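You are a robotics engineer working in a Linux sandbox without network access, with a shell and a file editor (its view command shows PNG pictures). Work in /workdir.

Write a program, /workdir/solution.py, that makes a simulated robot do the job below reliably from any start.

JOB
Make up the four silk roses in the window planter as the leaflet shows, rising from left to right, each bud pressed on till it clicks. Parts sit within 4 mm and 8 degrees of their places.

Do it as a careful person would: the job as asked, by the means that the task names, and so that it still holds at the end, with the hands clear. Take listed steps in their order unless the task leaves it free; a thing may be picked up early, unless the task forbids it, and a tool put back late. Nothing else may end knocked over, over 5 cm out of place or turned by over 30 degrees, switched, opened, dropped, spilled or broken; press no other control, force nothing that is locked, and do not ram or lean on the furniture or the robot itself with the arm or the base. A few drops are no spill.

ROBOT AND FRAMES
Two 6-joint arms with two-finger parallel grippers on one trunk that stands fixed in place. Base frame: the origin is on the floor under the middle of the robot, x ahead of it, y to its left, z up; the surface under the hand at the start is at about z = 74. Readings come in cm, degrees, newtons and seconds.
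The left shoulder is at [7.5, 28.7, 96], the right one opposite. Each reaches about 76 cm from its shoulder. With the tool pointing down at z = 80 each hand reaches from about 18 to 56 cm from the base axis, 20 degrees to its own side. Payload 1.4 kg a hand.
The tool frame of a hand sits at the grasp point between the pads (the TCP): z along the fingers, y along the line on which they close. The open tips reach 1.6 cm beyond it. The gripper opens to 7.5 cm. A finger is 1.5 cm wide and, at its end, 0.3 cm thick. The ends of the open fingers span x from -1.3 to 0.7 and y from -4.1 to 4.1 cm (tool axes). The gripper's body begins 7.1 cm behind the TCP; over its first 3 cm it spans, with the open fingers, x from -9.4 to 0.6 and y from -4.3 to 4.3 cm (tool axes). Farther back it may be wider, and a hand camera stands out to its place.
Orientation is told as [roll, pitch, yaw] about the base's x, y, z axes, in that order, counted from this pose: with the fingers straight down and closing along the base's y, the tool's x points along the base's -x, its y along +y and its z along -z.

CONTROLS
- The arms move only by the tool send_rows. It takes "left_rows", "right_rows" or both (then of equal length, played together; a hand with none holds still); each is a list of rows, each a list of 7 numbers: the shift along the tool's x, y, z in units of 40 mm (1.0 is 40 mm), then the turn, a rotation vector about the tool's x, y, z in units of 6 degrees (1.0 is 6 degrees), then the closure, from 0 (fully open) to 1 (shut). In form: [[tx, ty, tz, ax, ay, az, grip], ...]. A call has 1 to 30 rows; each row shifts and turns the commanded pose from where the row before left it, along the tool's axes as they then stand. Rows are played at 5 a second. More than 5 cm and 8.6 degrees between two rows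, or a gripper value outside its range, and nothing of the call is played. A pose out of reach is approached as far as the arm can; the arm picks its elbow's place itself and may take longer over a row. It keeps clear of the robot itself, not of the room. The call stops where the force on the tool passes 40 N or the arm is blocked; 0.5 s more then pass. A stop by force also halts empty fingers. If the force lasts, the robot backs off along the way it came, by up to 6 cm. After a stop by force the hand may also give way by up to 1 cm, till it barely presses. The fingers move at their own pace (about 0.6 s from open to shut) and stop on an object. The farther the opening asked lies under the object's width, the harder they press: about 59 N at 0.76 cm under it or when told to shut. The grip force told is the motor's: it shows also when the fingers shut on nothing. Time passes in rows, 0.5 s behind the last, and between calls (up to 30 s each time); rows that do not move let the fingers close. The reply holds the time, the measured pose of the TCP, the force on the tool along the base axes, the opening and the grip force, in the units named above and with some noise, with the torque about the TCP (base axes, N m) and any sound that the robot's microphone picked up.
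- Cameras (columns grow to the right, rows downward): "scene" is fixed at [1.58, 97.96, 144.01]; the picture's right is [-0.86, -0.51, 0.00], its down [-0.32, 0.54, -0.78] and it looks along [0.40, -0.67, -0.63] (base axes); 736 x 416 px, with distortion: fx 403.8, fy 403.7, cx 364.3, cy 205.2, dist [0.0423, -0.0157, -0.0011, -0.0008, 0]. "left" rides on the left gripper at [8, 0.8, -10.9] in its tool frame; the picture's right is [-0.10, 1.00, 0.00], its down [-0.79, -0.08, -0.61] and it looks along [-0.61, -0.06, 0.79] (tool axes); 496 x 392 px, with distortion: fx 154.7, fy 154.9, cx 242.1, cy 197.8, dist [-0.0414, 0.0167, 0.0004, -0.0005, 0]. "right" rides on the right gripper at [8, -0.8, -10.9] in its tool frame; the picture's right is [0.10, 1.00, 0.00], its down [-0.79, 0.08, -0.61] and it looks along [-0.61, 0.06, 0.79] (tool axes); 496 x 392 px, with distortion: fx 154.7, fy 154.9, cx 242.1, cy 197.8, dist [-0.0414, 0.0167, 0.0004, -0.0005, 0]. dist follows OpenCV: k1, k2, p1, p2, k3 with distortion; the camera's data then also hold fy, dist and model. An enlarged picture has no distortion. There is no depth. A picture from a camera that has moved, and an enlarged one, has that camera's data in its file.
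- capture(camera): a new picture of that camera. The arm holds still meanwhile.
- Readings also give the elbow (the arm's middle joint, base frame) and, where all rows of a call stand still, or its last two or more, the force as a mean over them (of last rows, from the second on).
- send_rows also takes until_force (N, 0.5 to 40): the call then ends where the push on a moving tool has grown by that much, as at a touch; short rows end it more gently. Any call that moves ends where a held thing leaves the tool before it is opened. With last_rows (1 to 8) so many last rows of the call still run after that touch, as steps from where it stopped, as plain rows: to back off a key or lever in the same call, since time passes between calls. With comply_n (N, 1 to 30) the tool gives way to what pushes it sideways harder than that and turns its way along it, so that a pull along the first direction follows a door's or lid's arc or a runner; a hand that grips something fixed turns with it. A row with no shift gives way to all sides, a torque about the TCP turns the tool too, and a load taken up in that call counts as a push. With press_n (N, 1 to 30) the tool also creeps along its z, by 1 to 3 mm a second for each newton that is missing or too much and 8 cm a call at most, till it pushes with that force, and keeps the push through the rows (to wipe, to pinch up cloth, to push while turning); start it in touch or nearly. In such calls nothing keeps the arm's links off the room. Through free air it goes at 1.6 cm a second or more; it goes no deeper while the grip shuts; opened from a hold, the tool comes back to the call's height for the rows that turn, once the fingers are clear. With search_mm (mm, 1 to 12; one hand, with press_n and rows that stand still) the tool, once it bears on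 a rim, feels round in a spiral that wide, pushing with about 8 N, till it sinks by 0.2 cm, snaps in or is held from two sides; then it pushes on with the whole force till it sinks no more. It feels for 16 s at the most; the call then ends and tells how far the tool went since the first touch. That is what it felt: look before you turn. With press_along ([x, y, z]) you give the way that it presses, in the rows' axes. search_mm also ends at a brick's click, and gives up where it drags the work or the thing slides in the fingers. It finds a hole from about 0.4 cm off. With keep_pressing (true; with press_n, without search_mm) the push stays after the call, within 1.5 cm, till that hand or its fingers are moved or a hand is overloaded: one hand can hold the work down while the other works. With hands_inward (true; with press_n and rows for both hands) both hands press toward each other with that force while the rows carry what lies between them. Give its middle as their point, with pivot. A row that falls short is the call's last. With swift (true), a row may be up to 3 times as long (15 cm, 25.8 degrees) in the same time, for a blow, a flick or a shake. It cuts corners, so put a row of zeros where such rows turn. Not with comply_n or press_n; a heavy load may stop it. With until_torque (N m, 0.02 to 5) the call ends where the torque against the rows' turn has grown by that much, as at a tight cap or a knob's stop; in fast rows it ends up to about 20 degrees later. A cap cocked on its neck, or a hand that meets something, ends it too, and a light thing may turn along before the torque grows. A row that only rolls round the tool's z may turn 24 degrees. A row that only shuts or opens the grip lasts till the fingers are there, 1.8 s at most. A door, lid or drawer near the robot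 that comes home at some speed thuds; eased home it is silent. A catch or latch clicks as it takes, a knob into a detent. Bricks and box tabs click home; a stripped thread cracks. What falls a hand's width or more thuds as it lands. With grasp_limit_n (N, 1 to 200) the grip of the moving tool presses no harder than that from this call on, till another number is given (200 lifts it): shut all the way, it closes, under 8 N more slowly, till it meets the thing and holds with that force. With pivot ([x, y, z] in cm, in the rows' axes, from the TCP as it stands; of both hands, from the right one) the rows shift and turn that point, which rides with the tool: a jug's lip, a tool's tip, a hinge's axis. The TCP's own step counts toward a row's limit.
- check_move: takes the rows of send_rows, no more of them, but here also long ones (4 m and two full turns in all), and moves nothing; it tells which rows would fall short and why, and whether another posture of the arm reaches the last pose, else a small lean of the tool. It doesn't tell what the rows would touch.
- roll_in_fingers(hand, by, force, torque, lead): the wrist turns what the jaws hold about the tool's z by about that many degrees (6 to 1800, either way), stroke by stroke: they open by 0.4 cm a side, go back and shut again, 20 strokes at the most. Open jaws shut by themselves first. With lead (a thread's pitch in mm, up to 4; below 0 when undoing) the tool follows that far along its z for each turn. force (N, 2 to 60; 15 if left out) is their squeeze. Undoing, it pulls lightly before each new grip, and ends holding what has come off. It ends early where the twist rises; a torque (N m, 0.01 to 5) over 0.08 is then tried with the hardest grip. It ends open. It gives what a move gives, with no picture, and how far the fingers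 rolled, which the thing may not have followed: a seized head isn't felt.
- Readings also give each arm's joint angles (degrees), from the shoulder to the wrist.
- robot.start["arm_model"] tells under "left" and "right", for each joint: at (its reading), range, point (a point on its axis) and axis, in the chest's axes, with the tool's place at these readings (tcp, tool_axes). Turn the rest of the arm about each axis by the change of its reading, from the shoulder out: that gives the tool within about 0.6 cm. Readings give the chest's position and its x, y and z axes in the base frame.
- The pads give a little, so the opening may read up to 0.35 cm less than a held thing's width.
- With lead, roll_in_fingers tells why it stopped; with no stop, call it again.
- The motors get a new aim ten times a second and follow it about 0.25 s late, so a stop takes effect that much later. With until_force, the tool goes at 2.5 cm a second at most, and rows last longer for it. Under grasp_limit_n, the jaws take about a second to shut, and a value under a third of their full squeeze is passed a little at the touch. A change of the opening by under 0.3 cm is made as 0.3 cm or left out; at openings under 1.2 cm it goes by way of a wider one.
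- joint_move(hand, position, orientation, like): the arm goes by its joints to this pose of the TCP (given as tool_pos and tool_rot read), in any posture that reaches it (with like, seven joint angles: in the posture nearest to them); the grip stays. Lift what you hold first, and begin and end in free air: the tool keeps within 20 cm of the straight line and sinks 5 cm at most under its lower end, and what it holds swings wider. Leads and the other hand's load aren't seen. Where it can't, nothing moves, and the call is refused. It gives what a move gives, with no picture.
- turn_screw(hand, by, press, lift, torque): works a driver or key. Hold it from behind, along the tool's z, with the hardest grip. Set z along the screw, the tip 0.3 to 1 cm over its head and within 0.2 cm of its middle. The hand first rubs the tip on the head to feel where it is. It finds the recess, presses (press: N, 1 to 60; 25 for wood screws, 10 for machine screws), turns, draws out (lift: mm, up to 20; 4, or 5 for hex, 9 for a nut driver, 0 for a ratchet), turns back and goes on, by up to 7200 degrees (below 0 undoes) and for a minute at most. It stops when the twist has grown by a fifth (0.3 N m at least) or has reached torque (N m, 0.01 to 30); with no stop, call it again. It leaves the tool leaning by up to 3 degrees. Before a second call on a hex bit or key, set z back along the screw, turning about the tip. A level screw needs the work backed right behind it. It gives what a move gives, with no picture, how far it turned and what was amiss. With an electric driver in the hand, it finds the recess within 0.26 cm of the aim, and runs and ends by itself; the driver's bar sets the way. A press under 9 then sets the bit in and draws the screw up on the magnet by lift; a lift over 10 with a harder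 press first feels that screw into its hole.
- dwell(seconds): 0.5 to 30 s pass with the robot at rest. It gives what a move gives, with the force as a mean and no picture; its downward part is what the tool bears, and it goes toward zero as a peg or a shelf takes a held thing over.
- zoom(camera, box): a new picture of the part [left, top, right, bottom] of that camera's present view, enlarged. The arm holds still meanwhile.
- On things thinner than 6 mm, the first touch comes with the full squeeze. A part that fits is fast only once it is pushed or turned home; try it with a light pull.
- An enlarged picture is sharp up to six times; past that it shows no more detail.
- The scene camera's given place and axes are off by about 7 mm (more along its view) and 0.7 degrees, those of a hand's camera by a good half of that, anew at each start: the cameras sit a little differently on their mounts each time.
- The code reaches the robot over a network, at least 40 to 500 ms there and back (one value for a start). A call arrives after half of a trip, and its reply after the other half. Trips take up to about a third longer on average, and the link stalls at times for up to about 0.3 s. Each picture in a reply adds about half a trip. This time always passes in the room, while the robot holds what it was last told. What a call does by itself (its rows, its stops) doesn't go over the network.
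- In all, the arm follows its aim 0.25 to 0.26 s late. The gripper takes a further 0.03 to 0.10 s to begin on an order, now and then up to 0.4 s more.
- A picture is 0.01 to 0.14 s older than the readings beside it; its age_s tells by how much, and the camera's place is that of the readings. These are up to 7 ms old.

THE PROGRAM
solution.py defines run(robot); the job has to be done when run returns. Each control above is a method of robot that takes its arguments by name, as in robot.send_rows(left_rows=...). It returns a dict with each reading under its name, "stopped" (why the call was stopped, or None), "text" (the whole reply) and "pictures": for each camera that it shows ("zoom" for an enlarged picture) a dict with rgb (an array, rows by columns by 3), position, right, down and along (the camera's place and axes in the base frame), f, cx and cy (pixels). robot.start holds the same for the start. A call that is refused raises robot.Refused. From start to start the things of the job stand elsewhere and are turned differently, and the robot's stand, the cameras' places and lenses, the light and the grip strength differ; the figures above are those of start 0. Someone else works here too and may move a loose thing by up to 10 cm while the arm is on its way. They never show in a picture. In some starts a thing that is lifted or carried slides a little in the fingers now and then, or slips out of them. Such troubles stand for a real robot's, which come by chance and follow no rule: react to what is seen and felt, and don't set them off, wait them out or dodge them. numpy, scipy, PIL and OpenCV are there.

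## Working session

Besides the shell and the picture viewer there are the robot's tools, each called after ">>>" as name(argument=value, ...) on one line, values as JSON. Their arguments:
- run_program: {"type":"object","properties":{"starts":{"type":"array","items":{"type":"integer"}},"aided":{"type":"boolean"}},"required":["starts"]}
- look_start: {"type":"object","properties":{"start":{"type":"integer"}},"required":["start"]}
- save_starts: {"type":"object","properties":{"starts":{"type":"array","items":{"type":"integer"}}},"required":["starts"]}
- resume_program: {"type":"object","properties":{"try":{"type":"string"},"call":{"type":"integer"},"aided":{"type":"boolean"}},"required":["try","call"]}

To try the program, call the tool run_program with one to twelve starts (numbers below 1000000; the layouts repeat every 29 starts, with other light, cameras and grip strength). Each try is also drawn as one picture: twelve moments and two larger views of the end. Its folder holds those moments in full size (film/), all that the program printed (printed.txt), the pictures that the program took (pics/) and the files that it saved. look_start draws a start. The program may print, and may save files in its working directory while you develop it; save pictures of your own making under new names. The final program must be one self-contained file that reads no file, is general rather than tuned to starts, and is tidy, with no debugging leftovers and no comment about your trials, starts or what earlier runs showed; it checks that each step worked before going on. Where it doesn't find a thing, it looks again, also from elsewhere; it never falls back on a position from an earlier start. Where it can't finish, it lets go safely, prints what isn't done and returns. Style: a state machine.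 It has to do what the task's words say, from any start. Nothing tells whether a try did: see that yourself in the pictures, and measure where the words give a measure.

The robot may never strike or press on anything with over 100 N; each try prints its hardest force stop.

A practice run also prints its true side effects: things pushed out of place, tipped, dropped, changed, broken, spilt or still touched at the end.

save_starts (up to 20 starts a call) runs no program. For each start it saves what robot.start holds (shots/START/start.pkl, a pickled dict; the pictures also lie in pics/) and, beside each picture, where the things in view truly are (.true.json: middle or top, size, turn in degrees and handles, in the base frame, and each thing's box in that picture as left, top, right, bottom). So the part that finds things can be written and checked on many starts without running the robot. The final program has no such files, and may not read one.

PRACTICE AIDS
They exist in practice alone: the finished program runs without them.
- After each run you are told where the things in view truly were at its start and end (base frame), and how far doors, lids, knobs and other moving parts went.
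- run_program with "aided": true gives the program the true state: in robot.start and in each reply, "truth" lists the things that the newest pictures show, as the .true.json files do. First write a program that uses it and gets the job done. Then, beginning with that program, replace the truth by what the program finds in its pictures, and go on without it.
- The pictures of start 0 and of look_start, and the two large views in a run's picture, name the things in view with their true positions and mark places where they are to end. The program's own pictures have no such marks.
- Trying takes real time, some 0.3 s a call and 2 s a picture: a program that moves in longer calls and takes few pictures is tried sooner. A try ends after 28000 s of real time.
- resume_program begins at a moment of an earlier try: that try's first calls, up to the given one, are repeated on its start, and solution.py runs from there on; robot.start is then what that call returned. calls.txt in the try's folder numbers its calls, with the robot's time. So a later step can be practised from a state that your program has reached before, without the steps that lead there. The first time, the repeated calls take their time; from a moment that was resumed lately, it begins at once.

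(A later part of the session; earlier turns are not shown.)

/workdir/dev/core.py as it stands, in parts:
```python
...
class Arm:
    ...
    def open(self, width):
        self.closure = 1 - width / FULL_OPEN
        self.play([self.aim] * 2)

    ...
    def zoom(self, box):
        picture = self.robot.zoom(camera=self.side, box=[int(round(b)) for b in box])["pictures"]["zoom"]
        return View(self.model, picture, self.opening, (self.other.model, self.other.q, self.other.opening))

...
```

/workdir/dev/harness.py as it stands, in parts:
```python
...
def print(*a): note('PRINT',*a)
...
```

>>> run_program(starts=[164,165,166,167,168,169,170,171,172,173,174,175])

```text
start 164: the program ran to its end; ended at 1804 s after 910 calls; force stops 0; side effects: none; picture: runs/036_start164/film.png
truly, at the start (base frame, cm): window planter middle [45.9, 19.1, 76.5], turned -90.0 degrees; short rose stem middle [51.8, 45.2, 81.4], turned -95.0 degrees; leaf sprig middle [42.6, 46.8, 75.2], turned 141.0 degrees; rose calyx middle [59.5, 39.2, 74.8], turned -25.0 degrees; yellow petal ring middle [45.3, -26.6, 75.2], turned -6.0 degrees; middle rose stem middle [52.5, 54.2, 82.4], turned -95.0 degrees; leaf sprig middle [29.3, 38.1, 76.0], turned -46.0 degrees; rose calyx middle [53.8, 33.7, 74.8], turned -25.0 degrees; pink petal ring middle [36.2, -32.2, 75.2], turned -43.0 degrees; tall rose stem middle [51.4, 40.7, 83.4], turned -95.0 degrees; leaf sprig middle [38.3, 57.7, 77.2], turned -91.0 degrees; rose calyx middle [23.9, 25.4, 74.8], turned -163.0 degrees; red petal ring middle [51.4, -2.6, 75.2], turned 1.0 degrees; tallest rose stem middle [52.1, 49.7, 84.4], turned -95.0 degrees; leaf sprig middle [27.8, 51.0, 76.0], turned -4.0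 degrees; rose calyx middle [55.1, 15.3, 74.8], turned 59.0 degrees
truly, at the end (base frame, cm): window planter middle [45.9, 19.1, 76.5], turned -90.0 degrees; short rose stem middle [45.9, 31.1, 82.0], turned -68.0 degrees; leaf sprig middle [46.0, 7.1, 89.2], turned 140.0 degrees; rose calyx middle [46.1, 31.0, 86.0], turned -14.0 degrees; yellow petal ring middle [45.9, 31.1, 88.0], turned 113.0 degrees; middle rose stem middle [45.9, 23.1, 83.0], turned -90.0 degrees; leaf sprig middle [46.0, 15.1, 87.2], turned -42.0 degrees; rose calyx middle [46.0, 23.0, 88.0], turned -24.0 degrees; pink petal ring middle [45.9, 23.1, 90.0], turned -64.0 degrees; tall rose stem middle [45.9, 15.1, 84.0], turned -128.0 degrees; leaf sprig middle [46.0, 31.1, 83.2], turned 139.0 degrees; rose calyx middle [45.9, 7.3, 92.0], turned 96.0 degrees; red petal ring middle [45.9, 15.1, 92.0], turned -24.0 degrees; tallest rose stem middle [46.0, 7.1, 85.0], turned -150.0 degrees; leaf sprig middle [45.9, 23.1, 85.2], turned -40.0 degrees; rose calyx middle [46.1, 15.0, 90.0], turned -49.0 degrees
aim: the place for the calyx doesn't show
thread: the red bud is caught 1.1 cm above its seat
All four roses are made up.

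start 165: the program ran to its end; ended at 1912 s after 924 calls; force stops 0; side effects: none; picture: runs/036_start165/film.png
truly, at the start (base frame, cm): window planter middle [40.2, 28.5, 76.5], turned -90.0 degrees; short rose stem middle [43.7, 58.1, 81.4], turned -90.0 degrees; leaf sprig middle [45.1, 76.9, 76.0], turned 47.0 degrees; rose calyx middle [22.0, 47.2, 74.8], turned -49.0 degrees; yellow petal ring middle [55.4, 10.6, 75.2], turned -51.0 degrees; middle rose stem middle [43.7, 67.1, 82.4], turned -90.0 degrees; leaf sprig middle [52.9, 49.2, 76.0], turned 17.0 degrees; rose calyx middle [19.9, 40.0, 74.8], turned -141.0 degrees; pink petal ring middle [47.1, 1.9, 75.2], turned -82.0 degrees; tall rose stem middle [43.7, 53.6, 83.4], turned -90.0 degrees; leaf sprig middle [26.5, 71.5, 76.0], turned 16.0 degrees; rose calyx middle [32.2, 24.6, 74.8], turned 94.0 degrees; red petal ring middle [21.4, -16.1, 75.2], turned 95.0 degrees; tallest rose stem middle [43.7, 62.6, 84.4], turned -90.0 degrees; leaf sprig middle [38.7, 54.5, 75.2], turned -23.0 degrees; rose calyx middle [28.5, 39.0, 76.0], turned -93.0 degrees
truly, at the end (base frame, cm): window planter middle [40.2, 28.5, 76.5], turned -90.0 degrees; short rose stem middle [40.3, 40.5, 82.0], turned -45.0 degrees; leaf sprig middle [40.2, 24.5, 87.2], turned -39.0 degrees; rose calyx middle [40.4, 32.4, 88.0], turned -49.0 degrees; yellow petal ring middle [40.2, 40.5, 88.0], turned -80.0 degrees; middle rose stem middle [40.2, 32.5, 83.0], turned -58.0 degrees; leaf sprig middle [40.3, 32.5, 85.2], turned -40.0 degrees; rose calyx middle [40.2, 16.6, 92.0], turned 108.0 degrees; pink petal ring middle [40.3, 32.6, 90.0], turned -24.0 degrees; tall rose stem middle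 [40.2, 24.5, 84.0], turned -96.0 degrees; leaf sprig middle [40.3, 40.5, 83.2], turned -40.0 degrees; rose calyx middle [40.1, 24.6, 90.0], turned 122.0 degrees; red petal ring middle [40.2, 24.5, 92.0], turned -156.0 degrees; tallest rose stem middle [40.2, 16.5, 85.0], turned 179.0 degrees; leaf sprig middle [40.2, 16.5, 89.2], turned -41.0 degrees; rose calyx middle [40.1, 40.5, 86.0], turned -167.0 degrees
aim: the calyx doesn't show in the hand
All four roses are made up.

start 166: the program ran to its end; ended at 1790 s after 957 calls; force stops 0; side effects: none; picture: runs/036_start166/film.png
truly, at the start (base frame, cm): window planter middle [47.5, 6.4, 76.5], turned -92.0 degrees; short rose stem middle [57.0, 31.8, 81.4], turned -79.0 degrees; leaf sprig middle [30.5, 50.3, 76.0], turned 132.0 degrees; rose calyx middle [24.0, 8.3, 74.8], turned -112.0 degrees; yellow petal ring middle [58.0, 7.6, 75.2], turned 143.0 degrees; middle rose stem middle [55.4, 40.7, 82.4], turned -79.0 degrees; leaf sprig middle [45.4, 45.7, 75.0], turned 14.0 degrees; rose calyx middle [40.9, -14.9, 74.8], turned 13.0 degrees; pink petal ring middle [26.2, -28.4, 75.2], turned -155.0 degrees; tall rose stem middle [57.9, 27.4, 83.4], turned -79.0 degrees; leaf sprig middle [27.2, 32.4, 76.0], turned 53.0 degrees; rose calyx middle [58.8, 15.2, 74.8], turned 82.0 degrees; red petal ring middle [55.6, -23.5, 75.2], turned -4.0 degrees; tallest rose stem middle [56.2, 36.2, 84.4], turned -79.0 degrees; leaf sprig middle [52.1, 56.1, 76.0], turned -66.0 degrees; rose calyx middle [37.1, 14.5, 74.8], turned -100.0 degrees
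truly, at the end (base frame, cm): window planter middle [47.5, 6.4, 76.5], turned -92.0 degrees; short rose stem middle [47.9, 18.4, 82.0], turned -101.0 degrees; leaf sprig middle [47.6, 10.4, 85.2], turned 137.0 degrees; rose calyx middle [47.8, 10.3, 88.0], turned -38.0 degrees; yellow petal ring middle [47.9, 18.4, 88.0], turned -141.0 degrees; middle rose stem middle [47.6, 10.4, 83.0], turned -117.0 degrees; leaf sprig middle [47.1, -5.5, 89.2], turned 139.0 degrees; rose calyx middle [47.5, 2.5, 90.0], turned 24.0 degrees; pink petal ring middle [47.6, 10.5, 90.0], turned -133.0 degrees; tall rose stem middle [47.3, 2.4, 84.0], turned -113.0 degrees; leaf sprig middle [47.3, 2.4, 87.2], turned -43.0 degrees; rose calyx middle [47.0, -5.4, 92.0], turned 117.0 degrees; red petal ring middle [47.3, 2.5, 92.0], turned 25.0 degrees; tallest rose stem middle [47.0, -5.5, 85.0], turned -136.0 degrees; leaf sprig middle [47.9, 18.4, 83.2], turned -43.0 degrees; rose calyx middle [47.9, 18.2, 86.0], turned -110.0 degrees
aim: the calyx doesn't show in the hand
All four roses are made up.

start 167: the program ran to its end; ended at 2115 s after 1158 calls; force stops 0; side effects: none; picture: runs/036_start167/film.png
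truly, at the start (base frame, cm): window planter middle [50.3, 13.9, 76.5], turned -88.0 degrees; short rose stem middle [53.7, 40.4, 81.4], turned -118.0 degrees; leaf sprig middle [38.6, 61.9, 76.0], turned -57.0 degrees; rose calyx middle [59.1, 3.1, 74.8], turned 126.0 degrees; yellow petal ring middle [65.8, -21.6, 75.2], turned 157.0 degrees; middle rose stem middle [57.9, 48.3, 82.4], turned -118.0 degrees; leaf sprig middle [31.0, 48.7, 76.0], turned 147.0 degrees; rose calyx middle [31.6, 20.3, 76.0], turned 126.0 degrees; pink petal ring middle [55.4, -25.5, 75.2], turned -64.0 degrees; tall rose stem middle [51.6, 36.4, 83.4], turned -118.0 degrees; leaf sprig middle [49.9, 63.3, 76.0], turned 2.0 degrees; rose calyx middle [58.1, 21.2, 74.8], turned -177.0 degrees; red petal ring middle [53.7, -13.8, 75.2], turned -179.0 degrees; tallest rose stem middle [55.8, 44.3, 84.4], turned -118.0 degrees; leaf sprig middle [31.5, 36.0, 76.0], turned 91.0 degrees; rose calyx middle [58.8, 14.3, 74.8], turned 0.0 degrees
truly, at the end (base frame, cm): window planter middle [50.3, 13.9, 76.5], turned -88.0 degrees; short rose stem middle [50.1, 25.9, 82.0], turned -109.0 degrees; leaf sprig middle [50.1, 25.8, 83.2], turned -38.0 degrees; rose calyx middle [49.9, 25.9, 86.0], turned 159.0 degrees; yellow petal ring middle [50.1, 25.9, 88.0], turned 158.0 degrees; middle rose stem middle [50.2, 17.9, 83.0], turned -125.0 degrees; leaf sprig middle [50.4, 9.8, 87.2], turned 141.0 degrees; rose calyx middle [50.6, 10.0, 90.0], turned 37.0 degrees; pink petal ring middle [50.3, 17.9, 90.0], turned -91.0 degrees; tall rose stem middle [50.4, 9.9, 84.0], turned -161.0 degrees; leaf sprig middle [50.3, 17.9, 85.2], turned -38.0 degrees; rose calyx middle [50.1, 18.0, 88.0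], turned 143.0 degrees; red petal ring middle [50.5, 9.9, 92.0], turned -135.0 degrees; tallest rose stem middle [50.7, 1.9, 85.0], turned -162.0 degrees; leaf sprig middle [50.7, 1.9, 89.2], turned -38.0 degrees; rose calyx middle [50.9, 1.9, 92.0], turned 13.0 degrees
aim: the calyx doesn't show in the hand
aim: the calyx doesn't show in the hand
aim: the calyx doesn't show in the hand
aim: the calyx doesn't show in the hand
set_down: the violet bud has not stayed as it was set down
All four roses are made up.

start 168: the program ran to its end; ended at 1963 s after 900 calls; force stops 0; side effects: none; picture: runs/036_start168/film.png
truly, at the start (base frame, cm): window planter middle [47.6, 21.1, 76.5], turned -87.0 degrees; short rose stem middle [48.4, 48.7, 81.4], turned -84.0 degrees; leaf sprig middle [33.8, 71.2, 76.0], turned -121.0 degrees; rose calyx middle [57.7, 48.5, 74.8], turned -117.0 degrees; yellow petal ring middle [50.3, -1.8, 75.2], turned -56.0 degrees; middle rose stem middle [47.5, 57.6, 82.4], turned -84.0 degrees; leaf sprig middle [26.9, 49.7, 76.0], turned -115.0 degrees; rose calyx middle [35.1, 38.0, 74.8], turned -110.0 degrees; pink petal ring middle [52.3, -10.5, 75.2], turned 0.0 degrees; tall rose stem middle [48.9, 44.2, 83.4], turned -84.0 degrees; leaf sprig middle [29.0, 65.4, 76.0], turned 94.0 degrees; red petal ring middle [46.2, -23.4, 75.2], turned -126.0 degrees; tallest rose stem middle [47.9, 53.1, 84.4], turned -84.0 degrees; leaf sprig middle [50.2, 70.4, 76.0], turned -74.0 degrees; rose calyx middle [57.5, 29.9, 74.8], turned -141.0 degrees; purple petal ring middle [69.8, 1.1, 75.2], turned -168.0 degrees
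truly, at the end (base frame, cm): window planter middle [47.6, 21.1, 76.5], turned -87.0 degrees; short rose stem middle [46.9, 33.0, 82.0], turned -134.0 degrees; leaf sprig middle [47.0, 33.1, 83.2], turned 143.0 degrees; rose calyx middle [47.8, 16.9, 90.0], turned -141.0 degrees; yellow petal ring middle [46.9, 33.1, 88.0], turned -11.0 degrees; middle rose stem middle [47.4, 25.1, 83.0], turned -102.0 degrees; leaf sprig middle [47.9, 17.1, 87.2], turned 142.0 degrees; rose calyx middle [48.2, 9.0, 92.0], turned -154.0 degrees; pink petal ring middle [47.4, 25.0, 90.0], turned 36.0 degrees; tall rose stem middle [47.9, 17.1, 84.0], turned -123.0 degrees; leaf sprig middle [47.4, 25.1, 85.2], turned -40.0 degrees; rose calyx middle [47.1, 33.1, 86.0], turned 28.0 degrees; red petal ring middle [47.9, 17.1, 92.0], turned -139.0 degrees; tallest rose stem middle [48.3, 9.1, 85.0], turned -137.0 degrees; leaf sprig middle [48.4, 9.0, 89.2], turned 142.0 degrees; rose calyx middle [47.4, 24.9, 88.0], turned -85.0 degrees
All four roses are made up.

start 169: the program ran to its end; ended at 1921 s after 891 calls; force stops 0; side effects: none; picture: runs/036_start169/film.png
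truly, at the start (base frame, cm): window planter middle [52.1, 24.6, 76.5], turned -94.0 degrees; short rose stem middle [60.5, 54.9, 81.4], turned -58.0 degrees; leaf sprig middle [41.2, 70.9, 75.0], turned 126.0 degrees; rose calyx middle [32.7, 20.2, 74.8], turned -152.0 degrees; yellow petal ring middle [67.9, -0.9, 75.2], turned -80.0 degrees; middle rose stem middle [55.8, 62.6, 82.4], turned -58.0 degrees; leaf sprig middle [62.0, 41.9, 76.0], turned -10.0 degrees; rose calyx middle [32.9, 60.5, 74.8], turned -49.0 degrees; pink petal ring middle [30.3, -0.8, 75.2], turned 161.0 degrees; tall rose stem middle [62.9, 51.1, 83.4], turned -58.0 degrees; leaf sprig middle [40.7, 50.4, 77.2], turned -5.0 degrees; rose calyx middle [41.7, 20.1, 74.8], turned 128.0 degrees; red petal ring middle [47.6, 1.9, 75.2], turned 0.0 degrees; tallest rose stem middle [58.2, 58.7, 84.4], turned -58.0 degrees; leaf sprig middle [30.5, 42.3, 76.0], turned 13.0 degrees; rose calyx middle [56.9, 3.6, 74.8], turned 41.0 degrees
truly, at the end (base frame, cm): window planter middle [52.1, 24.6, 76.5], turned -94.0 degrees; short rose stem middle [53.1, 36.6, 82.0], turned -57.0 degrees; leaf sprig middle [51.2, 12.6, 89.2], turned 135.0 degrees; rose calyx middle [52.3, 28.4, 88.0], turned -137.0 degrees; yellow petal ring middle [53.1, 36.6, 88.0], turned -25.0 degrees; middle rose stem middle [52.4, 28.6, 83.0], turned -95.0 degrees; leaf sprig middle [51.9, 20.6, 87.2], turned -45.0 degrees; rose calyx middle [51.8, 20.5, 90.0], turned -101.0 degrees; pink petal ring middle [52.5, 28.6, 90.0], turned -98.0 degrees; tall rose stem middle [51.8, 20.6, 84.0], turned -116.0 degrees; leaf sprig middle [53.1, 36.5, 83.2], turned -44.0 degrees; rose calyx middle [51.2, 12.8, 92.0],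 turned 106.0 degrees; red petal ring middle [51.9, 20.6, 92.0], turned 16.0 degrees; tallest rose stem middle [51.2, 12.6, 85.0], turned -105.0 degrees; leaf sprig middle [52.4, 28.5, 85.2], turned -45.0 degrees; rose calyx middle [53.2, 36.8, 86.0], turned 57.0 degrees
thread: the violet bud is caught 1.2 cm above its seat
All four roses are made up.

start 170: the program ran to its end; ended at 1843 s after 985 calls; force stops 0; side effects: none; picture: runs/036_start170/film.png
truly, at the start (base frame, cm): window planter middle [52.5, 21.9, 76.5], turned -73.0 degrees; short rose stem middle [52.5, 50.0, 81.4], turned -82.0 degrees; leaf sprig middle [35.7, 55.8, 77.2], turned 151.0 degrees; rose calyx middle [36.9, 12.8, 74.8], turned -178.0 degrees; yellow petal ring middle [46.0, -17.9, 75.2], turned -102.0 degrees; middle rose stem middle [51.3, 58.9, 82.4], turned -82.0 degrees; leaf sprig middle [24.1, 38.2, 76.0], turned 29.0 degrees; rose calyx middle [37.1, 36.8, 74.8], turned 5.0 degrees; pink petal ring middle [48.2, -8.2, 75.2], turned -31.0 degrees; tall rose stem middle [53.1, 45.5, 83.4], turned -82.0 degrees; leaf sprig middle [44.4, 64.3, 76.0], turned -4.0 degrees; rose calyx middle [27.2, 48.1, 74.8], turned -64.0 degrees; red petal ring middle [48.7, 0.9, 75.2], turned 2.0 degrees; tallest rose stem middle [51.9, 54.5, 84.4], turned -82.0 degrees; leaf sprig middle [61.3, 54.3, 76.0], turned -13.0 degrees; rose calyx middle [37.3, 20.9, 74.8], turned 109.0 degrees
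truly, at the end (base frame, cm): window planter middle [52.5, 21.9, 76.5], turned -73.0 degrees; short rose stem middle [49.0, 33.3, 82.0], turned -72.0 degrees; leaf sprig middle [51.4, 25.7, 85.2], turned 157.0 degrees; rose calyx middle [48.8, 33.2, 86.0], turned -152.0 degrees; yellow petal ring middle [49.0, 33.3, 88.0], turned -85.0 degrees; middle rose stem middle [51.3, 25.7, 83.0], turned -109.0 degrees; leaf sprig middle [56.0, 10.4, 89.2], turned -24.0 degrees; rose calyx middle [53.9, 18.0, 90.0], turned 6.0 degrees; pink petal ring middle [51.4, 25.7, 90.0], turned -2.0 degrees; tall rose stem middle [53.7, 18.0, 84.0], turned -107.0 degrees; leaf sprig middle [49.0, 33.3, 83.2], turned -23.0 degrees; rose calyx middle [55.9, 10.4, 92.0], turned 173.0 degrees; red petal ring middle [53.7, 18.0, 92.0], turned 29.0 degrees; tallest rose stem middle [56.0, 10.4, 85.0], turned -133.0 degrees; leaf sprig middle [53.7, 18.0, 87.2], turned -22.0 degrees; rose calyx middle [51.3, 25.8, 88.0], turned 114.0 degrees
All four roses are made up.

start 171: the program ran to its end; ended at 1971 s after 1071 calls; force stops 0; side effects: none; picture: runs/036_start171/film.png
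truly, at the start (base frame, cm): window planter middle [42.7, 19.3, 76.5], turned -90.0 degrees; short rose stem middle [45.8, 48.5, 81.4], turned -91.0 degrees; leaf sprig middle [21.1, 52.7, 76.0], turned 38.0 degrees; rose calyx middle [52.3, 40.0, 74.8], turned 79.0 degrees; yellow petal ring middle [46.7, -4.5, 75.2], turned 96.0 degrees; middle rose stem middle [46.0, 57.5, 82.4], turned -91.0 degrees; leaf sprig middle [45.3, 65.3, 76.0], turned 101.0 degrees; rose calyx middle [53.9, 4.7, 74.8], turned -47.0 degrees; pink petal ring middle [38.2, -22.3, 75.2], turned -121.0 degrees; tall rose stem middle [45.7, 44.0, 83.4], turned -91.0 degrees; leaf sprig middle [39.7, 50.0, 76.0], turned -1.0 degrees; rose calyx middle [41.6, -11.0, 74.8], turned -7.0 degrees; red petal ring middle [50.3, -25.3, 75.2], turned 174.0 degrees; tallest rose stem middle [45.9, 53.0, 84.4], turned -91.0 degrees; leaf sprig middle [54.8, 58.3, 76.0], turned -140.0 degrees; rose calyx middle [33.3, 28.0, 74.8], turned 170.0 degrees
truly, at the end (base frame, cm): window planter middle [42.7, 19.3, 76.5], turned -90.0 degrees; short rose stem middle [42.7, 31.3, 82.0], turned -49.0 degrees; leaf sprig middle [42.8, 7.3, 89.2], turned -41.0 degrees; rose calyx middle [42.8, 7.4, 92.0], turned 73.0 degrees; yellow petal ring middle [42.7, 31.3, 88.0], turned 91.0 degrees; middle rose stem middle [42.8, 23.3, 83.0], turned -76.0 degrees; leaf sprig middle [42.8, 15.3, 87.2], turned -40.0 degrees; rose calyx middle [43.0, 23.3, 88.0], turned 0.0 degrees; pink petal ring middle [42.8, 23.3, 90.0], turned -38.0 degrees; tall rose stem middle [42.8, 15.3, 84.0], turned -125.0 degrees; leaf sprig middle [42.8, 31.3, 83.2], turned -40.0 degrees; rose calyx middle [42.9, 15.3, 90.0], turned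 37.0 degrees; red petal ring middle [42.8, 15.3, 92.0], turned -98.0 degrees; tallest rose stem middle [42.8, 7.3, 85.0], turned -163.0 degrees; leaf sprig middle [42.8, 23.3, 85.2], turned 140.0 degrees; rose calyx middle [42.8, 31.4, 86.0], turned 84.0 degrees
aim: the calyx doesn't show in the hand
aim: the calyx doesn't show in the hand
set_down: the red bud has not stayed as it was set down
All four roses are made up.

start 172: the program ran to its end; ended at 2309 s after 1016 calls; force stops 0; side effects: none; picture: runs/036_start172/film.png
truly, at the start (base frame, cm): window planter middle [46.8, 20.7, 76.5], turned -92.0 degrees; short rose stem middle [54.6, 46.8, 81.4], turned -89.0 degrees; leaf sprig middle [34.1, 42.7, 76.0], turned 111.0 degrees; rose calyx middle [33.1, 52.4, 74.8], turned 21.0 degrees; yellow petal ring middle [68.6, -16.3, 75.2], turned 164.0 degrees; middle rose stem middle [54.5, 55.8, 82.4], turned -89.0 degrees; leaf sprig middle [64.6, 59.6, 76.0], turned 22.0 degrees; rose calyx middle [31.1, -2.6, 74.8], turned 109.0 degrees; pink petal ring middle [48.9, -3.6, 75.2], turned -165.0 degrees; tall rose stem middle [54.6, 42.3, 83.4], turned -89.0 degrees; leaf sprig middle [48.0, 58.7, 75.3], turned 74.0 degrees; rose calyx middle [30.0, 17.9, 74.8], turned -85.0 degrees; red petal ring middle [42.5, -32.7, 75.2], turned -79.0 degrees; tallest rose stem middle [54.6, 51.3, 84.4], turned -89.0 degrees; leaf sprig middle [43.6, 67.8, 76.0], turned -102.0 degrees; rose calyx middle [36.7, 26.2, 76.0], turned 59.0 degrees
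truly, at the end (base frame, cm): window planter middle [46.8, 20.7, 76.5], turned -92.0 degrees; short rose stem middle [47.1, 32.7, 82.0], turned -75.0 degrees; leaf sprig middle [46.9, 24.7, 85.2], turned 138.0 degrees; rose calyx middle [46.8, 16.5, 90.0], turned -73.0 degrees; yellow petal ring middle [47.1, 32.7, 88.0], turned -167.0 degrees; middle rose stem middle [46.9, 24.7, 83.0], turned -119.0 degrees; leaf sprig middle [46.7, 16.7, 87.2], turned -43.0 degrees; rose calyx middle [46.4, 8.9, 92.0], turned 131.0 degrees; pink petal ring middle [46.9, 24.7, 90.0], turned -146.0 degrees; tall rose stem middle [46.7, 16.7, 84.0], turned -123.0 degrees; leaf sprig middle [46.5, 8.7, 89.2], turned -42.0 degrees; rose calyx middle [46.9, 24.6, 88.0], turned -110.0 degrees; red petal ring middle [46.7, 16.7, 92.0], turned -94.0 degrees; tallest rose stem middle [46.5, 8.7, 85.0], turned -147.0 degrees; leaf sprig middle [47.1, 32.6, 83.2], turned 138.0 degrees; rose calyx middle [47.3, 32.7, 86.0], turned -15.0 degrees
set_down: the leaf sprig has not stayed as it was set down
All four roses are made up.

start 173: the program ran to its end; ended at 1945 s after 977 calls; force stops 0; side effects: none; picture: runs/036_start173/film.png
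truly, at the start (base frame, cm): window planter middle [41.4, 28.9, 76.5], turned -90.0 degrees; short rose stem middle [44.6, 58.7, 81.4], turned -86.0 degrees; leaf sprig middle [34.3, 49.0, 77.2], turned 70.0 degrees; rose calyx middle [51.1, 47.1, 74.8], turned -70.0 degrees; yellow petal ring middle [44.3, 4.9, 75.2], turned 87.0 degrees; middle rose stem middle [44.0, 67.7, 82.4], turned -86.0 degrees; leaf sprig middle [30.0, 78.4, 76.0], turned -41.0 degrees; rose calyx middle [32.5, 28.3, 74.8], turned -29.0 degrees; pink petal ring middle [30.7, -19.8, 75.2], turned 144.0 degrees; tall rose stem middle [45.0, 54.2, 83.4], turned -86.0 degrees; leaf sprig middle [24.6, 59.7, 76.0], turned 128.0 degrees; rose calyx middle [20.9, 23.7, 74.8], turned 35.0 degrees; red petal ring middle [51.3, 13.9, 75.2], turned -149.0 degrees; tallest rose stem middle [44.3, 63.2, 84.4], turned -86.0 degrees; leaf sprig middle [50.5, 34.1, 76.0], turned 177.0 degrees; rose calyx middle [18.4, 12.8, 74.8], turned -177.0 degrees
truly, at the end (base frame, cm): window planter middle [41.4, 28.9, 76.5], turned -90.0 degrees; short rose stem middle [41.5, 40.8, 82.0], turned -56.0 degrees; leaf sprig middle [41.5, 32.9, 85.2], turned -47.0 degrees; rose calyx middle [41.6, 40.7, 86.0], turned -39.0 degrees; yellow petal ring middle [41.5, 40.8, 88.0], turned 135.0 degrees; middle rose stem middle [41.4, 32.9, 83.0], turned -140.0 degrees; leaf sprig middle [41.5, 40.8, 83.2], turned -41.0 degrees; rose calyx middle [41.6, 32.7, 88.0], turned -56.0 degrees; pink petal ring middle [41.4, 32.9, 90.0], turned -125.0 degrees; tall rose stem middle [41.3, 24.9, 84.0], turned -113.0 degrees; leaf sprig middle [41.4, 24.8, 87.2], turned 138.0 degrees; rose calyx middle [41.3, 24.7, 90.0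], turned -97.0 degrees; red petal ring middle [41.4, 24.9, 92.0], turned -70.0 degrees; tallest rose stem middle [41.3, 16.9, 85.0], turned -137.0 degrees; leaf sprig middle [41.3, 16.8, 89.2], turned 139.0 degrees; rose calyx middle [41.4, 17.0, 92.0], turned 70.0 degrees
pick: the leaf sprig is no longer where it was
aim: the calyx doesn't show in the hand
aim: the calyx doesn't show in the hand
aim: the calyx doesn't show in the hand
pick: the red petal ring is no longer where it was
All four roses are made up.

start 174: the program ran to its end; ended at 1928 s after 1045 calls; force stops 0; side effects: none; picture: runs/036_start174/film.png
truly, at the start (base frame, cm): window planter middle [47.2, 25.2, 76.5], turned -91.0 degrees; short rose stem middle [50.6, 57.8, 81.4], turned -93.0 degrees; leaf sprig middle [36.5, 61.0, 77.2], turned -90.0 degrees; rose calyx middle [24.8, 14.8, 74.8], turned -109.0 degrees; yellow petal ring middle [47.3, -15.2, 75.2], turned -15.0 degrees; middle rose stem middle [51.0, 66.8, 82.4], turned -93.0 degrees; leaf sprig middle [29.6, 52.5, 75.0], turned 43.0 degrees; rose calyx middle [29.1, 44.3, 74.8], turned -94.0 degrees; pink petal ring middle [41.2, 1.7, 75.2], turned 161.0 degrees; tall rose stem middle [50.4, 53.3, 83.4], turned -93.0 degrees; leaf sprig middle [59.3, 57.5, 76.0], turned -145.0 degrees; rose calyx middle [57.4, 8.0, 74.8], turned 92.0 degrees; red petal ring middle [65.4, 0.5, 75.2], turned 109.0 degrees; tallest rose stem middle [50.8, 62.3, 84.4], turned -93.0 degrees; leaf sprig middle [38.1, 70.9, 76.0], turned -128.0 degrees; rose calyx middle [22.7, -9.7, 74.8], turned -5.0 degrees
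truly, at the end (base frame, cm): window planter middle [47.2, 25.2, 76.5], turned -91.0 degrees; short rose stem middle [47.4, 37.2, 82.0], turned -114.0 degrees; leaf sprig middle [44.9, 32.9, 80.0], turned 18.0 degrees; rose calyx middle [47.5, 37.2, 86.0], turned -7.0 degrees; yellow petal ring middle [47.4, 37.2, 88.0], turned 22.0 degrees; middle rose stem middle [42.9, 32.4, 79.4], turned 110.0 degrees; leaf sprig middle [47.0, 13.2, 89.2], turned -42.0 degrees; rose calyx middle [47.5, 33.7, 80.7], turned 108.0 degrees; pink petal ring middle [49.4, 34.0, 81.3], turned 140.0 degrees; tall rose stem middle [47.1, 21.2, 84.0], turned -123.0 degrees; leaf sprig middle [47.1, 21.2, 87.2], turned 140.0 degrees; rose calyx middle [47.1, 21.4, 90.0], turned 80.0 degrees; red petal ring middle [47.1, 21.2, 92.0], turned 125.0 degrees; tallest rose stem middle [46.9, 13.2, 85.0], turned -155.0 degrees; leaf sprig middle [47.4, 37.2, 83.2], turned 159.0 degrees; rose calyx middle [46.9, 13.3, 92.0], turned 107.0 degrees
set_down: the yellow bud has not stayed as it was set down
check: the pink bud doesn't show on its seat
check: the pink bud doesn't show on its seat
check: the pink bud doesn't show on its seat
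thread: the red bud is caught 1.1 cm above its seat
Not seen in place: pink bud.

start 175: the program ran to its end; ended at 2973 s after 1441 calls; force stops 0; side effects: none; picture: runs/036_start175/film.png
truly, at the start (base frame, cm): window planter middle [46.0, 23.8, 76.5], turned -94.0 degrees; short rose stem middle [56.1, 50.5, 81.4], turned -86.0 degrees; leaf sprig middle [24.9, 53.3, 76.0], turned 43.0 degrees; rose calyx middle [25.2, 5.1, 74.8], turned -77.0 degrees; yellow petal ring middle [58.1, -3.9, 75.2], turned 25.0 degrees; middle rose stem middle [55.4, 59.4, 82.4], turned -86.0 degrees; leaf sprig middle [51.2, 48.2, 75.0], turned 8.0 degrees; rose calyx middle [36.9, 13.2, 74.8], turned -92.0 degrees; pink petal ring middle [48.4, -19.0, 75.2], turned -126.0 degrees; tall rose stem middle [56.5, 46.0, 83.4], turned -86.0 degrees; leaf sprig middle [36.5, 71.1, 76.0], turned -90.0 degrees; rose calyx middle [46.3, 2.7, 74.8], turned -68.0 degrees; red petal ring middle [61.5, 17.3, 75.2], turned 165.0 degrees; tallest rose stem middle [55.8, 54.9, 84.4], turned -86.0 degrees; leaf sprig middle [55.7, 34.5, 76.0], turned 178.0 degrees; rose calyx middle [34.6, 46.4, 74.8], turned -49.0 degrees
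truly, at the end (base frame, cm): window planter middle [46.0, 23.7, 76.5], turned -94.0 degrees; short rose stem middle [46.9, 35.7, 82.0], turned 11.0 degrees; leaf sprig middle [45.7, 19.7, 87.2], turned -45.0 degrees; rose calyx middle [47.1, 35.8, 86.0], turned 31.0 degrees; yellow petal ring middle [47.0, 35.7, 88.0], turned 96.0 degrees; middle rose stem middle [46.3, 27.7, 83.0], turned -86.0 degrees; leaf sprig middle [45.1, 11.7, 89.2], turned -45.0 degrees; rose calyx middle [46.5, 27.6, 88.0], turned -52.0 degrees; pink petal ring middle [46.4, 27.7, 90.0], turned -33.0 degrees; tall rose stem middle [45.7, 19.8, 84.0], turned -114.0 degrees; leaf sprig middle [46.9, 35.7, 83.2], turned 135.0 degrees; rose calyx middle [45.1, 11.9, 92.0], turned 136.0 degrees; red petal ring middle [45.6, 19.8, 92.0], turned -152.0 degrees; tallest rose stem middle [45.1, 11.8, 85.0], turned -135.0 degrees; leaf sprig middle [46.4, 27.7, 85.2], turned 135.0 degrees; rose calyx middle [45.8, 19.7, 90.0], turned -25.0 degrees
pick: the hand doesn't get down to the leaf sprig
pick: the hand doesn't get down to the leaf sprig
set_down: the leaf sprig has not stayed as it was set down
carry: the left arm was stopped: stopped in row 14 (left hand): the held thing left the tool; the commanded pose is now the measured one
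aim: the calyx doesn't show in the hand
pick: the calyx is no longer where it was
pick: the fingers have missed the calyx
pick: the fingers have missed the calyx
aim: the calyx doesn't show in the hand
pick: the violet bud is no longer where it was
All four roses are made up.
```

```bash
cd /workdir; for d in runs/036_*; do echo "-- $d"; uniq -c $d/printed.txt | cut -c5-130; done
```

```text
-- runs/036_start164
  1 aim: the place for the calyx doesn't show
  1 thread: the red bud is caught 1.1 cm above its seat
  1 All four roses are made up.
-- runs/036_start165
  1 aim: the calyx doesn't show in the hand
  1 All four roses are made up.
-- runs/036_start166
  1 aim: the calyx doesn't show in the hand
  1 All four roses are made up.
-- runs/036_start167
  4 aim: the calyx doesn't show in the hand
  1 set_down: the violet bud has not stayed as it was set down
  1 All four roses are made up.
-- runs/036_start168
  1 All four roses are made up.
-- runs/036_start169
  1 thread: the violet bud is caught 1.2 cm above its seat
  1 All four roses are made up.
-- runs/036_start170
  1 All four roses are made up.
-- runs/036_start171
  2 aim: the calyx doesn't show in the hand
  1 set_down: the red bud has not stayed as it was set down
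  1 All four roses are made up.
-- runs/036_start172
  1 set_down: the leaf sprig has not stayed as it was set down
  1 All four roses are made up.
-- runs/036_start173
  1 pick: the leaf sprig is no longer where it was
  3 aim: the calyx doesn't show in the hand
  1 pick: the red petal ring is no longer where it was
  1 All four roses are made up.
-- runs/036_start174
  1 set_down: the yellow bud has not stayed as it was set down
  3 check: the pink bud doesn't show on its seat
  1 thread: the red bud is caught 1.1 cm above its seat
  1 Not seen in place: pink bud.
-- runs/036_start175
  2 pick: the hand doesn't get down to the leaf sprig
  1 set_down: the leaf sprig has not stayed as it was set down
  1 carry: the left arm was stopped: stopped in row 14 (left hand): the held thing left the tool; the commanded pose is now th
  1 aim: the calyx doesn't show in the hand
  1 pick: the calyx is no longer where it was
  2 pick: the fingers have missed the calyx
  1 aim: the calyx doesn't show in the hand
  1 pick: the violet bud is no longer where it was
  1 All four roses are made up.
```

```bash
cd /workdir && python - <<'EOF'
import cv2,glob,numpy as np
I=[]
for d in sorted(glob.glob('runs/036_*')):
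    im=cv2.imread(sorted(glob.glob(d+'/film/*.png'))[-1])
    c=cv2.resize(im[40:280,250:470],None,fx=1.6,fy=1.6,interpolation=cv2.INTER_CUBIC)
    cv2.putText(c,d[-3:],(4,18),0,.6,(0,0,255),2);I.append(c)
cv2.imwrite('pics/m1.png',np.vstack([np.hstack(I[i:i+4]) for i in (0,4,8)]))
EOF
ls runs/036_start174 runs/036_start174/film; ls runs/036_start174/pics | wc -l; ls runs/036_start174/pics | tail -5; tail -n 170 runs/036_start174/calls.txt | awk '{printf "%s:%s:%s ",$1,$2,substr($4,1,1)}'
```

```text
runs/036_start174:
calls.txt
film
film.png
pics
printed.txt
solution.py

runs/036_start174/film:
00_0s.png
01_56s.png
02_97s.png
03_183s.png
04_291s.png
05_457s.png
06_631s.png
07_870s.png
08_1081s.png
09_1344s.png
10_1575s.png
11_1928s.png
752
987_zoom.png
997_zoom.json
997_zoom.png
998_zoom.json
998_zoom.png
876:1662.4:s 877:1663.1:s 878:1668.9:s 879:1669.9:s 880:1671.9:s 881:1672.0:z 882:1672.1:z 883:1673.2:s 884:1674.0:s 885:1674.9:j 886:1676.5:s 887:1676.6:z 888:1676.7:z 889:1677.8:s 890:1678.5:s 891:1679.5:j 892:1681.7:s 893:1681.8:z 894:1681.9:z 895:1683.0:s 896:1683.8:s 897:1684.6:s 898:1685.6:j 899:1688.8:s 900:1688.8:z 901:1688.9:z 902:1690.1:j 903:1695.9:s 904:1696.9:j 905:1701.5:s 906:1701.6:z 907:1701.7:z 908:1705.4:s 909:1705.5:z 910:1707.7:s 911:1707.8:z 912:1711.6:s 913:1713.8:s 914:1713.9:z 915:1715.5:s 916:1717.3:s 917:1717.4:z 918:1718.5:j 919:1722.5:s 920:1722.6:z 921:1723.6:j 922:1729.2:s 923:1734.2:s 924:1734.3:z 925:1734.4:z 926:1737.9:s 927:1741.1:s 928:1744.3:s 929:1748.6:s 930:1751.8:s 931:1752.8:s 932:1753.8:s 933:1755.4:s 934:1755.5:z 935:1755.6:z 936:1756.6:j 937:1762.2:s 938:1763.1:j 939:1765.7:s 940:1765.8:z 941:1766.8:j 942:1772.6:s 943:1777.3:s 944:1777.4:z 945:1777.5:z 946:1781.0:s 947:1784.2:s 948:1788.6:s 949:1789.8:s 950:1794.8:s 951:1800.0:s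 952:1805.1:s 953:1805.2:z 954:1805.3:z 955:1806.3:z 956:1806.4:z 957:1808.7:s 958:1808.8:z 959:1808.9:z 960:1810.0:z 961:1810.2:z 962:1811.4:s 963:1811.5:z 964:1811.6:z 965:1812.5:z 966:1812.6:z 967:1813.9:s 968:1814.7:s 969:1815.9:s 970:1817.8:s 971:1817.9:z 972:1818.0:z 973:1818.2:z 974:1818.3:z 975:1819.9:j 976:1825.7:s 977:1826.7:j 978:1831.1:s 979:1831.1:z 980:1831.3:z 981:1834.9:s 982:1838.2:s 983:1838.2:z 984:1840.5:s 985:1840.6:z 986:1842.2:s 987:1844.0:s 988:1844.1:z 989:1845.2:j 990:1848.8:s 991:1848.9:z 992:1849.9:j 993:1854.5:s 994:1859.7:s 995:1862.9:s 996:1862.9:z 997:1863.0:z 998:1866.7:s 999:1869.9:s 1000:1874.5:s 1001:1875.7:s 1002:1880.6:s 1003:1885.6:s 1004:1890.6:s 1005:1890.7:z 1006:1890.8:z 1007:1891.7:z 1008:1891.8:z 1009:1893.1:s 1010:1894.3:s 1011:1896.2:s 1012:1896.3:z 1013:1896.4:z 1014:1896.7:z 1015:1896.8:z 1016:1898.2:s 1017:1898.2:z 1018:1898.3:z 1019:1903.3:s 1020:1905.1:s 1021:1905.2:z 1022:1905.3:z 1023:1906.2:z 1024:1906.3:z 1025:1907.5:s 1026:1907.6:z 1027:1907.7:z 1028:1908.7:z 1029:1908.8:z 1030:1910.0:s 1031:1910.1:z 1032:1910.2:z 1033:1911.1:z 1034:1911.2:z 1035:1912.5:s 1036:1913.6:s 1037:1915.6:s 1038:1915.7:z 1039:1915.8:z 1040:1916.0:z 1041:1916.1:z 1042:1917.4:j 1043:1922.0:s 1044:1922.9:j 1045:1927.7:s 
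```

View /workdir/pics/m1.png

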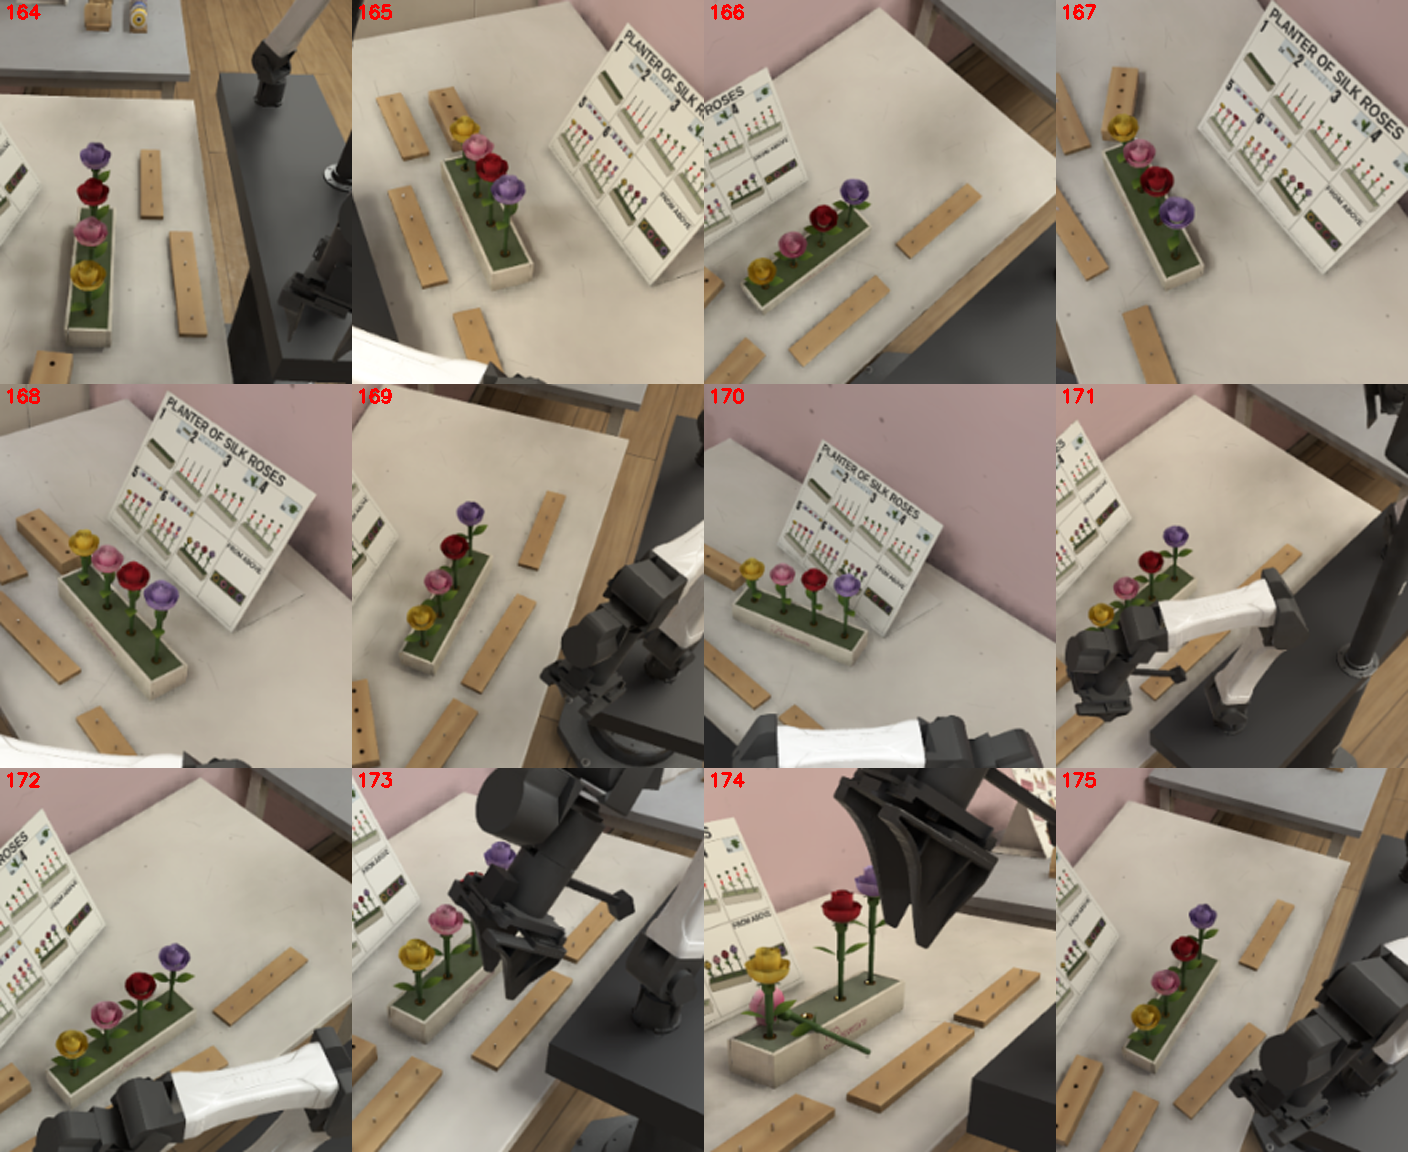

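```bash
cd /workdir && sed -n 850,884p runs/036_start174/calls.txt | awk '{printf "%s:%s:%s ",$1,$2,substr($4,1,1)}'; python - <<'EOF'
import cv2,glob,numpy as np,os
def pics(run,a,b): return [f for n,f in sorted((int(os.path.basename(f).split('_')[0]),f) for f in glob.glob(f'runs/{run}/pics/*zoom.png')) if a<=n<=b]
F=pics('036_start174',850,889)[-12:]+pics('036_start173',900,990)[-4:]
I=[]
for f in F:
    im=cv2.resize(cv2.imread(f),(360,285));cv2.putText(im,f[14:17]+' '+os.path.basename(f)[:3],(4,18),0,.6,(0,0,255),2);I.append(im)
I+=[I[0]*0]*(-len(I)%4)
cv2.imwrite('pics/m1.png',np.vstack([np.hstack(I[i:i+4]) for i in range(0,len(I),4)]))
EOF
```

```text
850:1620.2:z 851:1621.2:j 852:1626.8:s 853:1631.4:s 854:1631.4:z 855:1631.5:z 856:1635.0:s 857:1639.4:s 858:1640.5:s 859:1645.5:s 860:1650.5:s 861:1655.5:s 862:1655.6:z 863:1655.7:z 864:1656.7:z 865:1656.8:z 866:1658.0:s 867:1658.0:z 868:1658.2:z 869:1658.9:z 870:1659.0:z 871:1660.2:s 872:1660.3:z 873:1660.4:z 874:1661.1:z 875:1661.2:z 876:1662.4:s 877:1663.1:s 878:1668.9:s 879:1669.9:s 880:1671.9:s 881:1672.0:z 882:1672.1:z 883:1673.2:s 884:1674.0:s 
```

View /workdir/pics/m1.png

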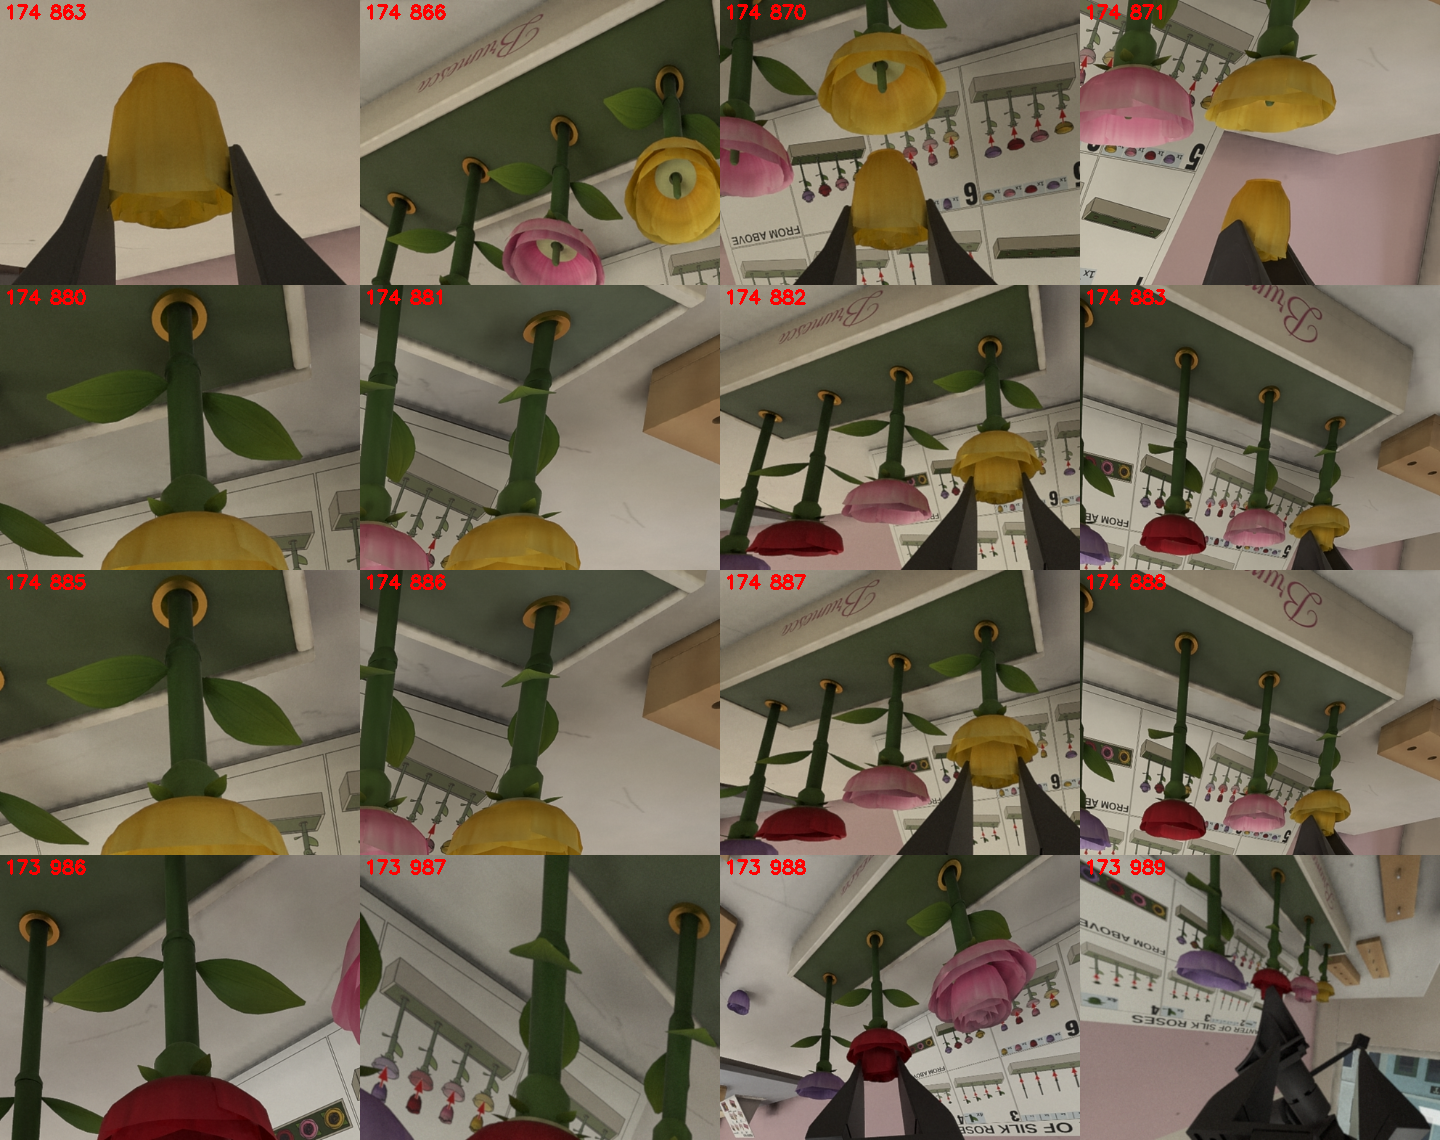

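```bash
cd /workdir && python - <<'EOF'
import cv2,glob,numpy as np,os,json
def pics(run):
    F=[f for n,f in sorted((int(os.path.basename(f).split('_')[0]),f) for f in glob.glob(f'runs/{run}/pics/*zoom.png'))]
    N=[int(l.split()[0]) for l in open(f'runs/{run}/calls.txt') if 'zoom' in l]
    print(len(F),len(N));return dict(zip(N,F))
P=pics('036_start174');Q=pics('036_start173')
F=[(n,f) for n,f in P.items() if n in(854,855,864,865,869,870,874,875,881,882,887,888)]+list(Q.items())[-4:]
I=[]
for n,f in F:
    im=cv2.resize(cv2.imread(f)[::-1,::-1].copy(),(360,285));cv2.putText(im,f[14:17]+f' {n}',(4,18),0,.6,(0,0,255),2);I.append(im)
cv2.imwrite('pics/m1.png',np.vstack([np.hstack(I[i:i+4]) for i in range(0,len(I),4)]))
EOF
```

```text
373 373
353 353
```

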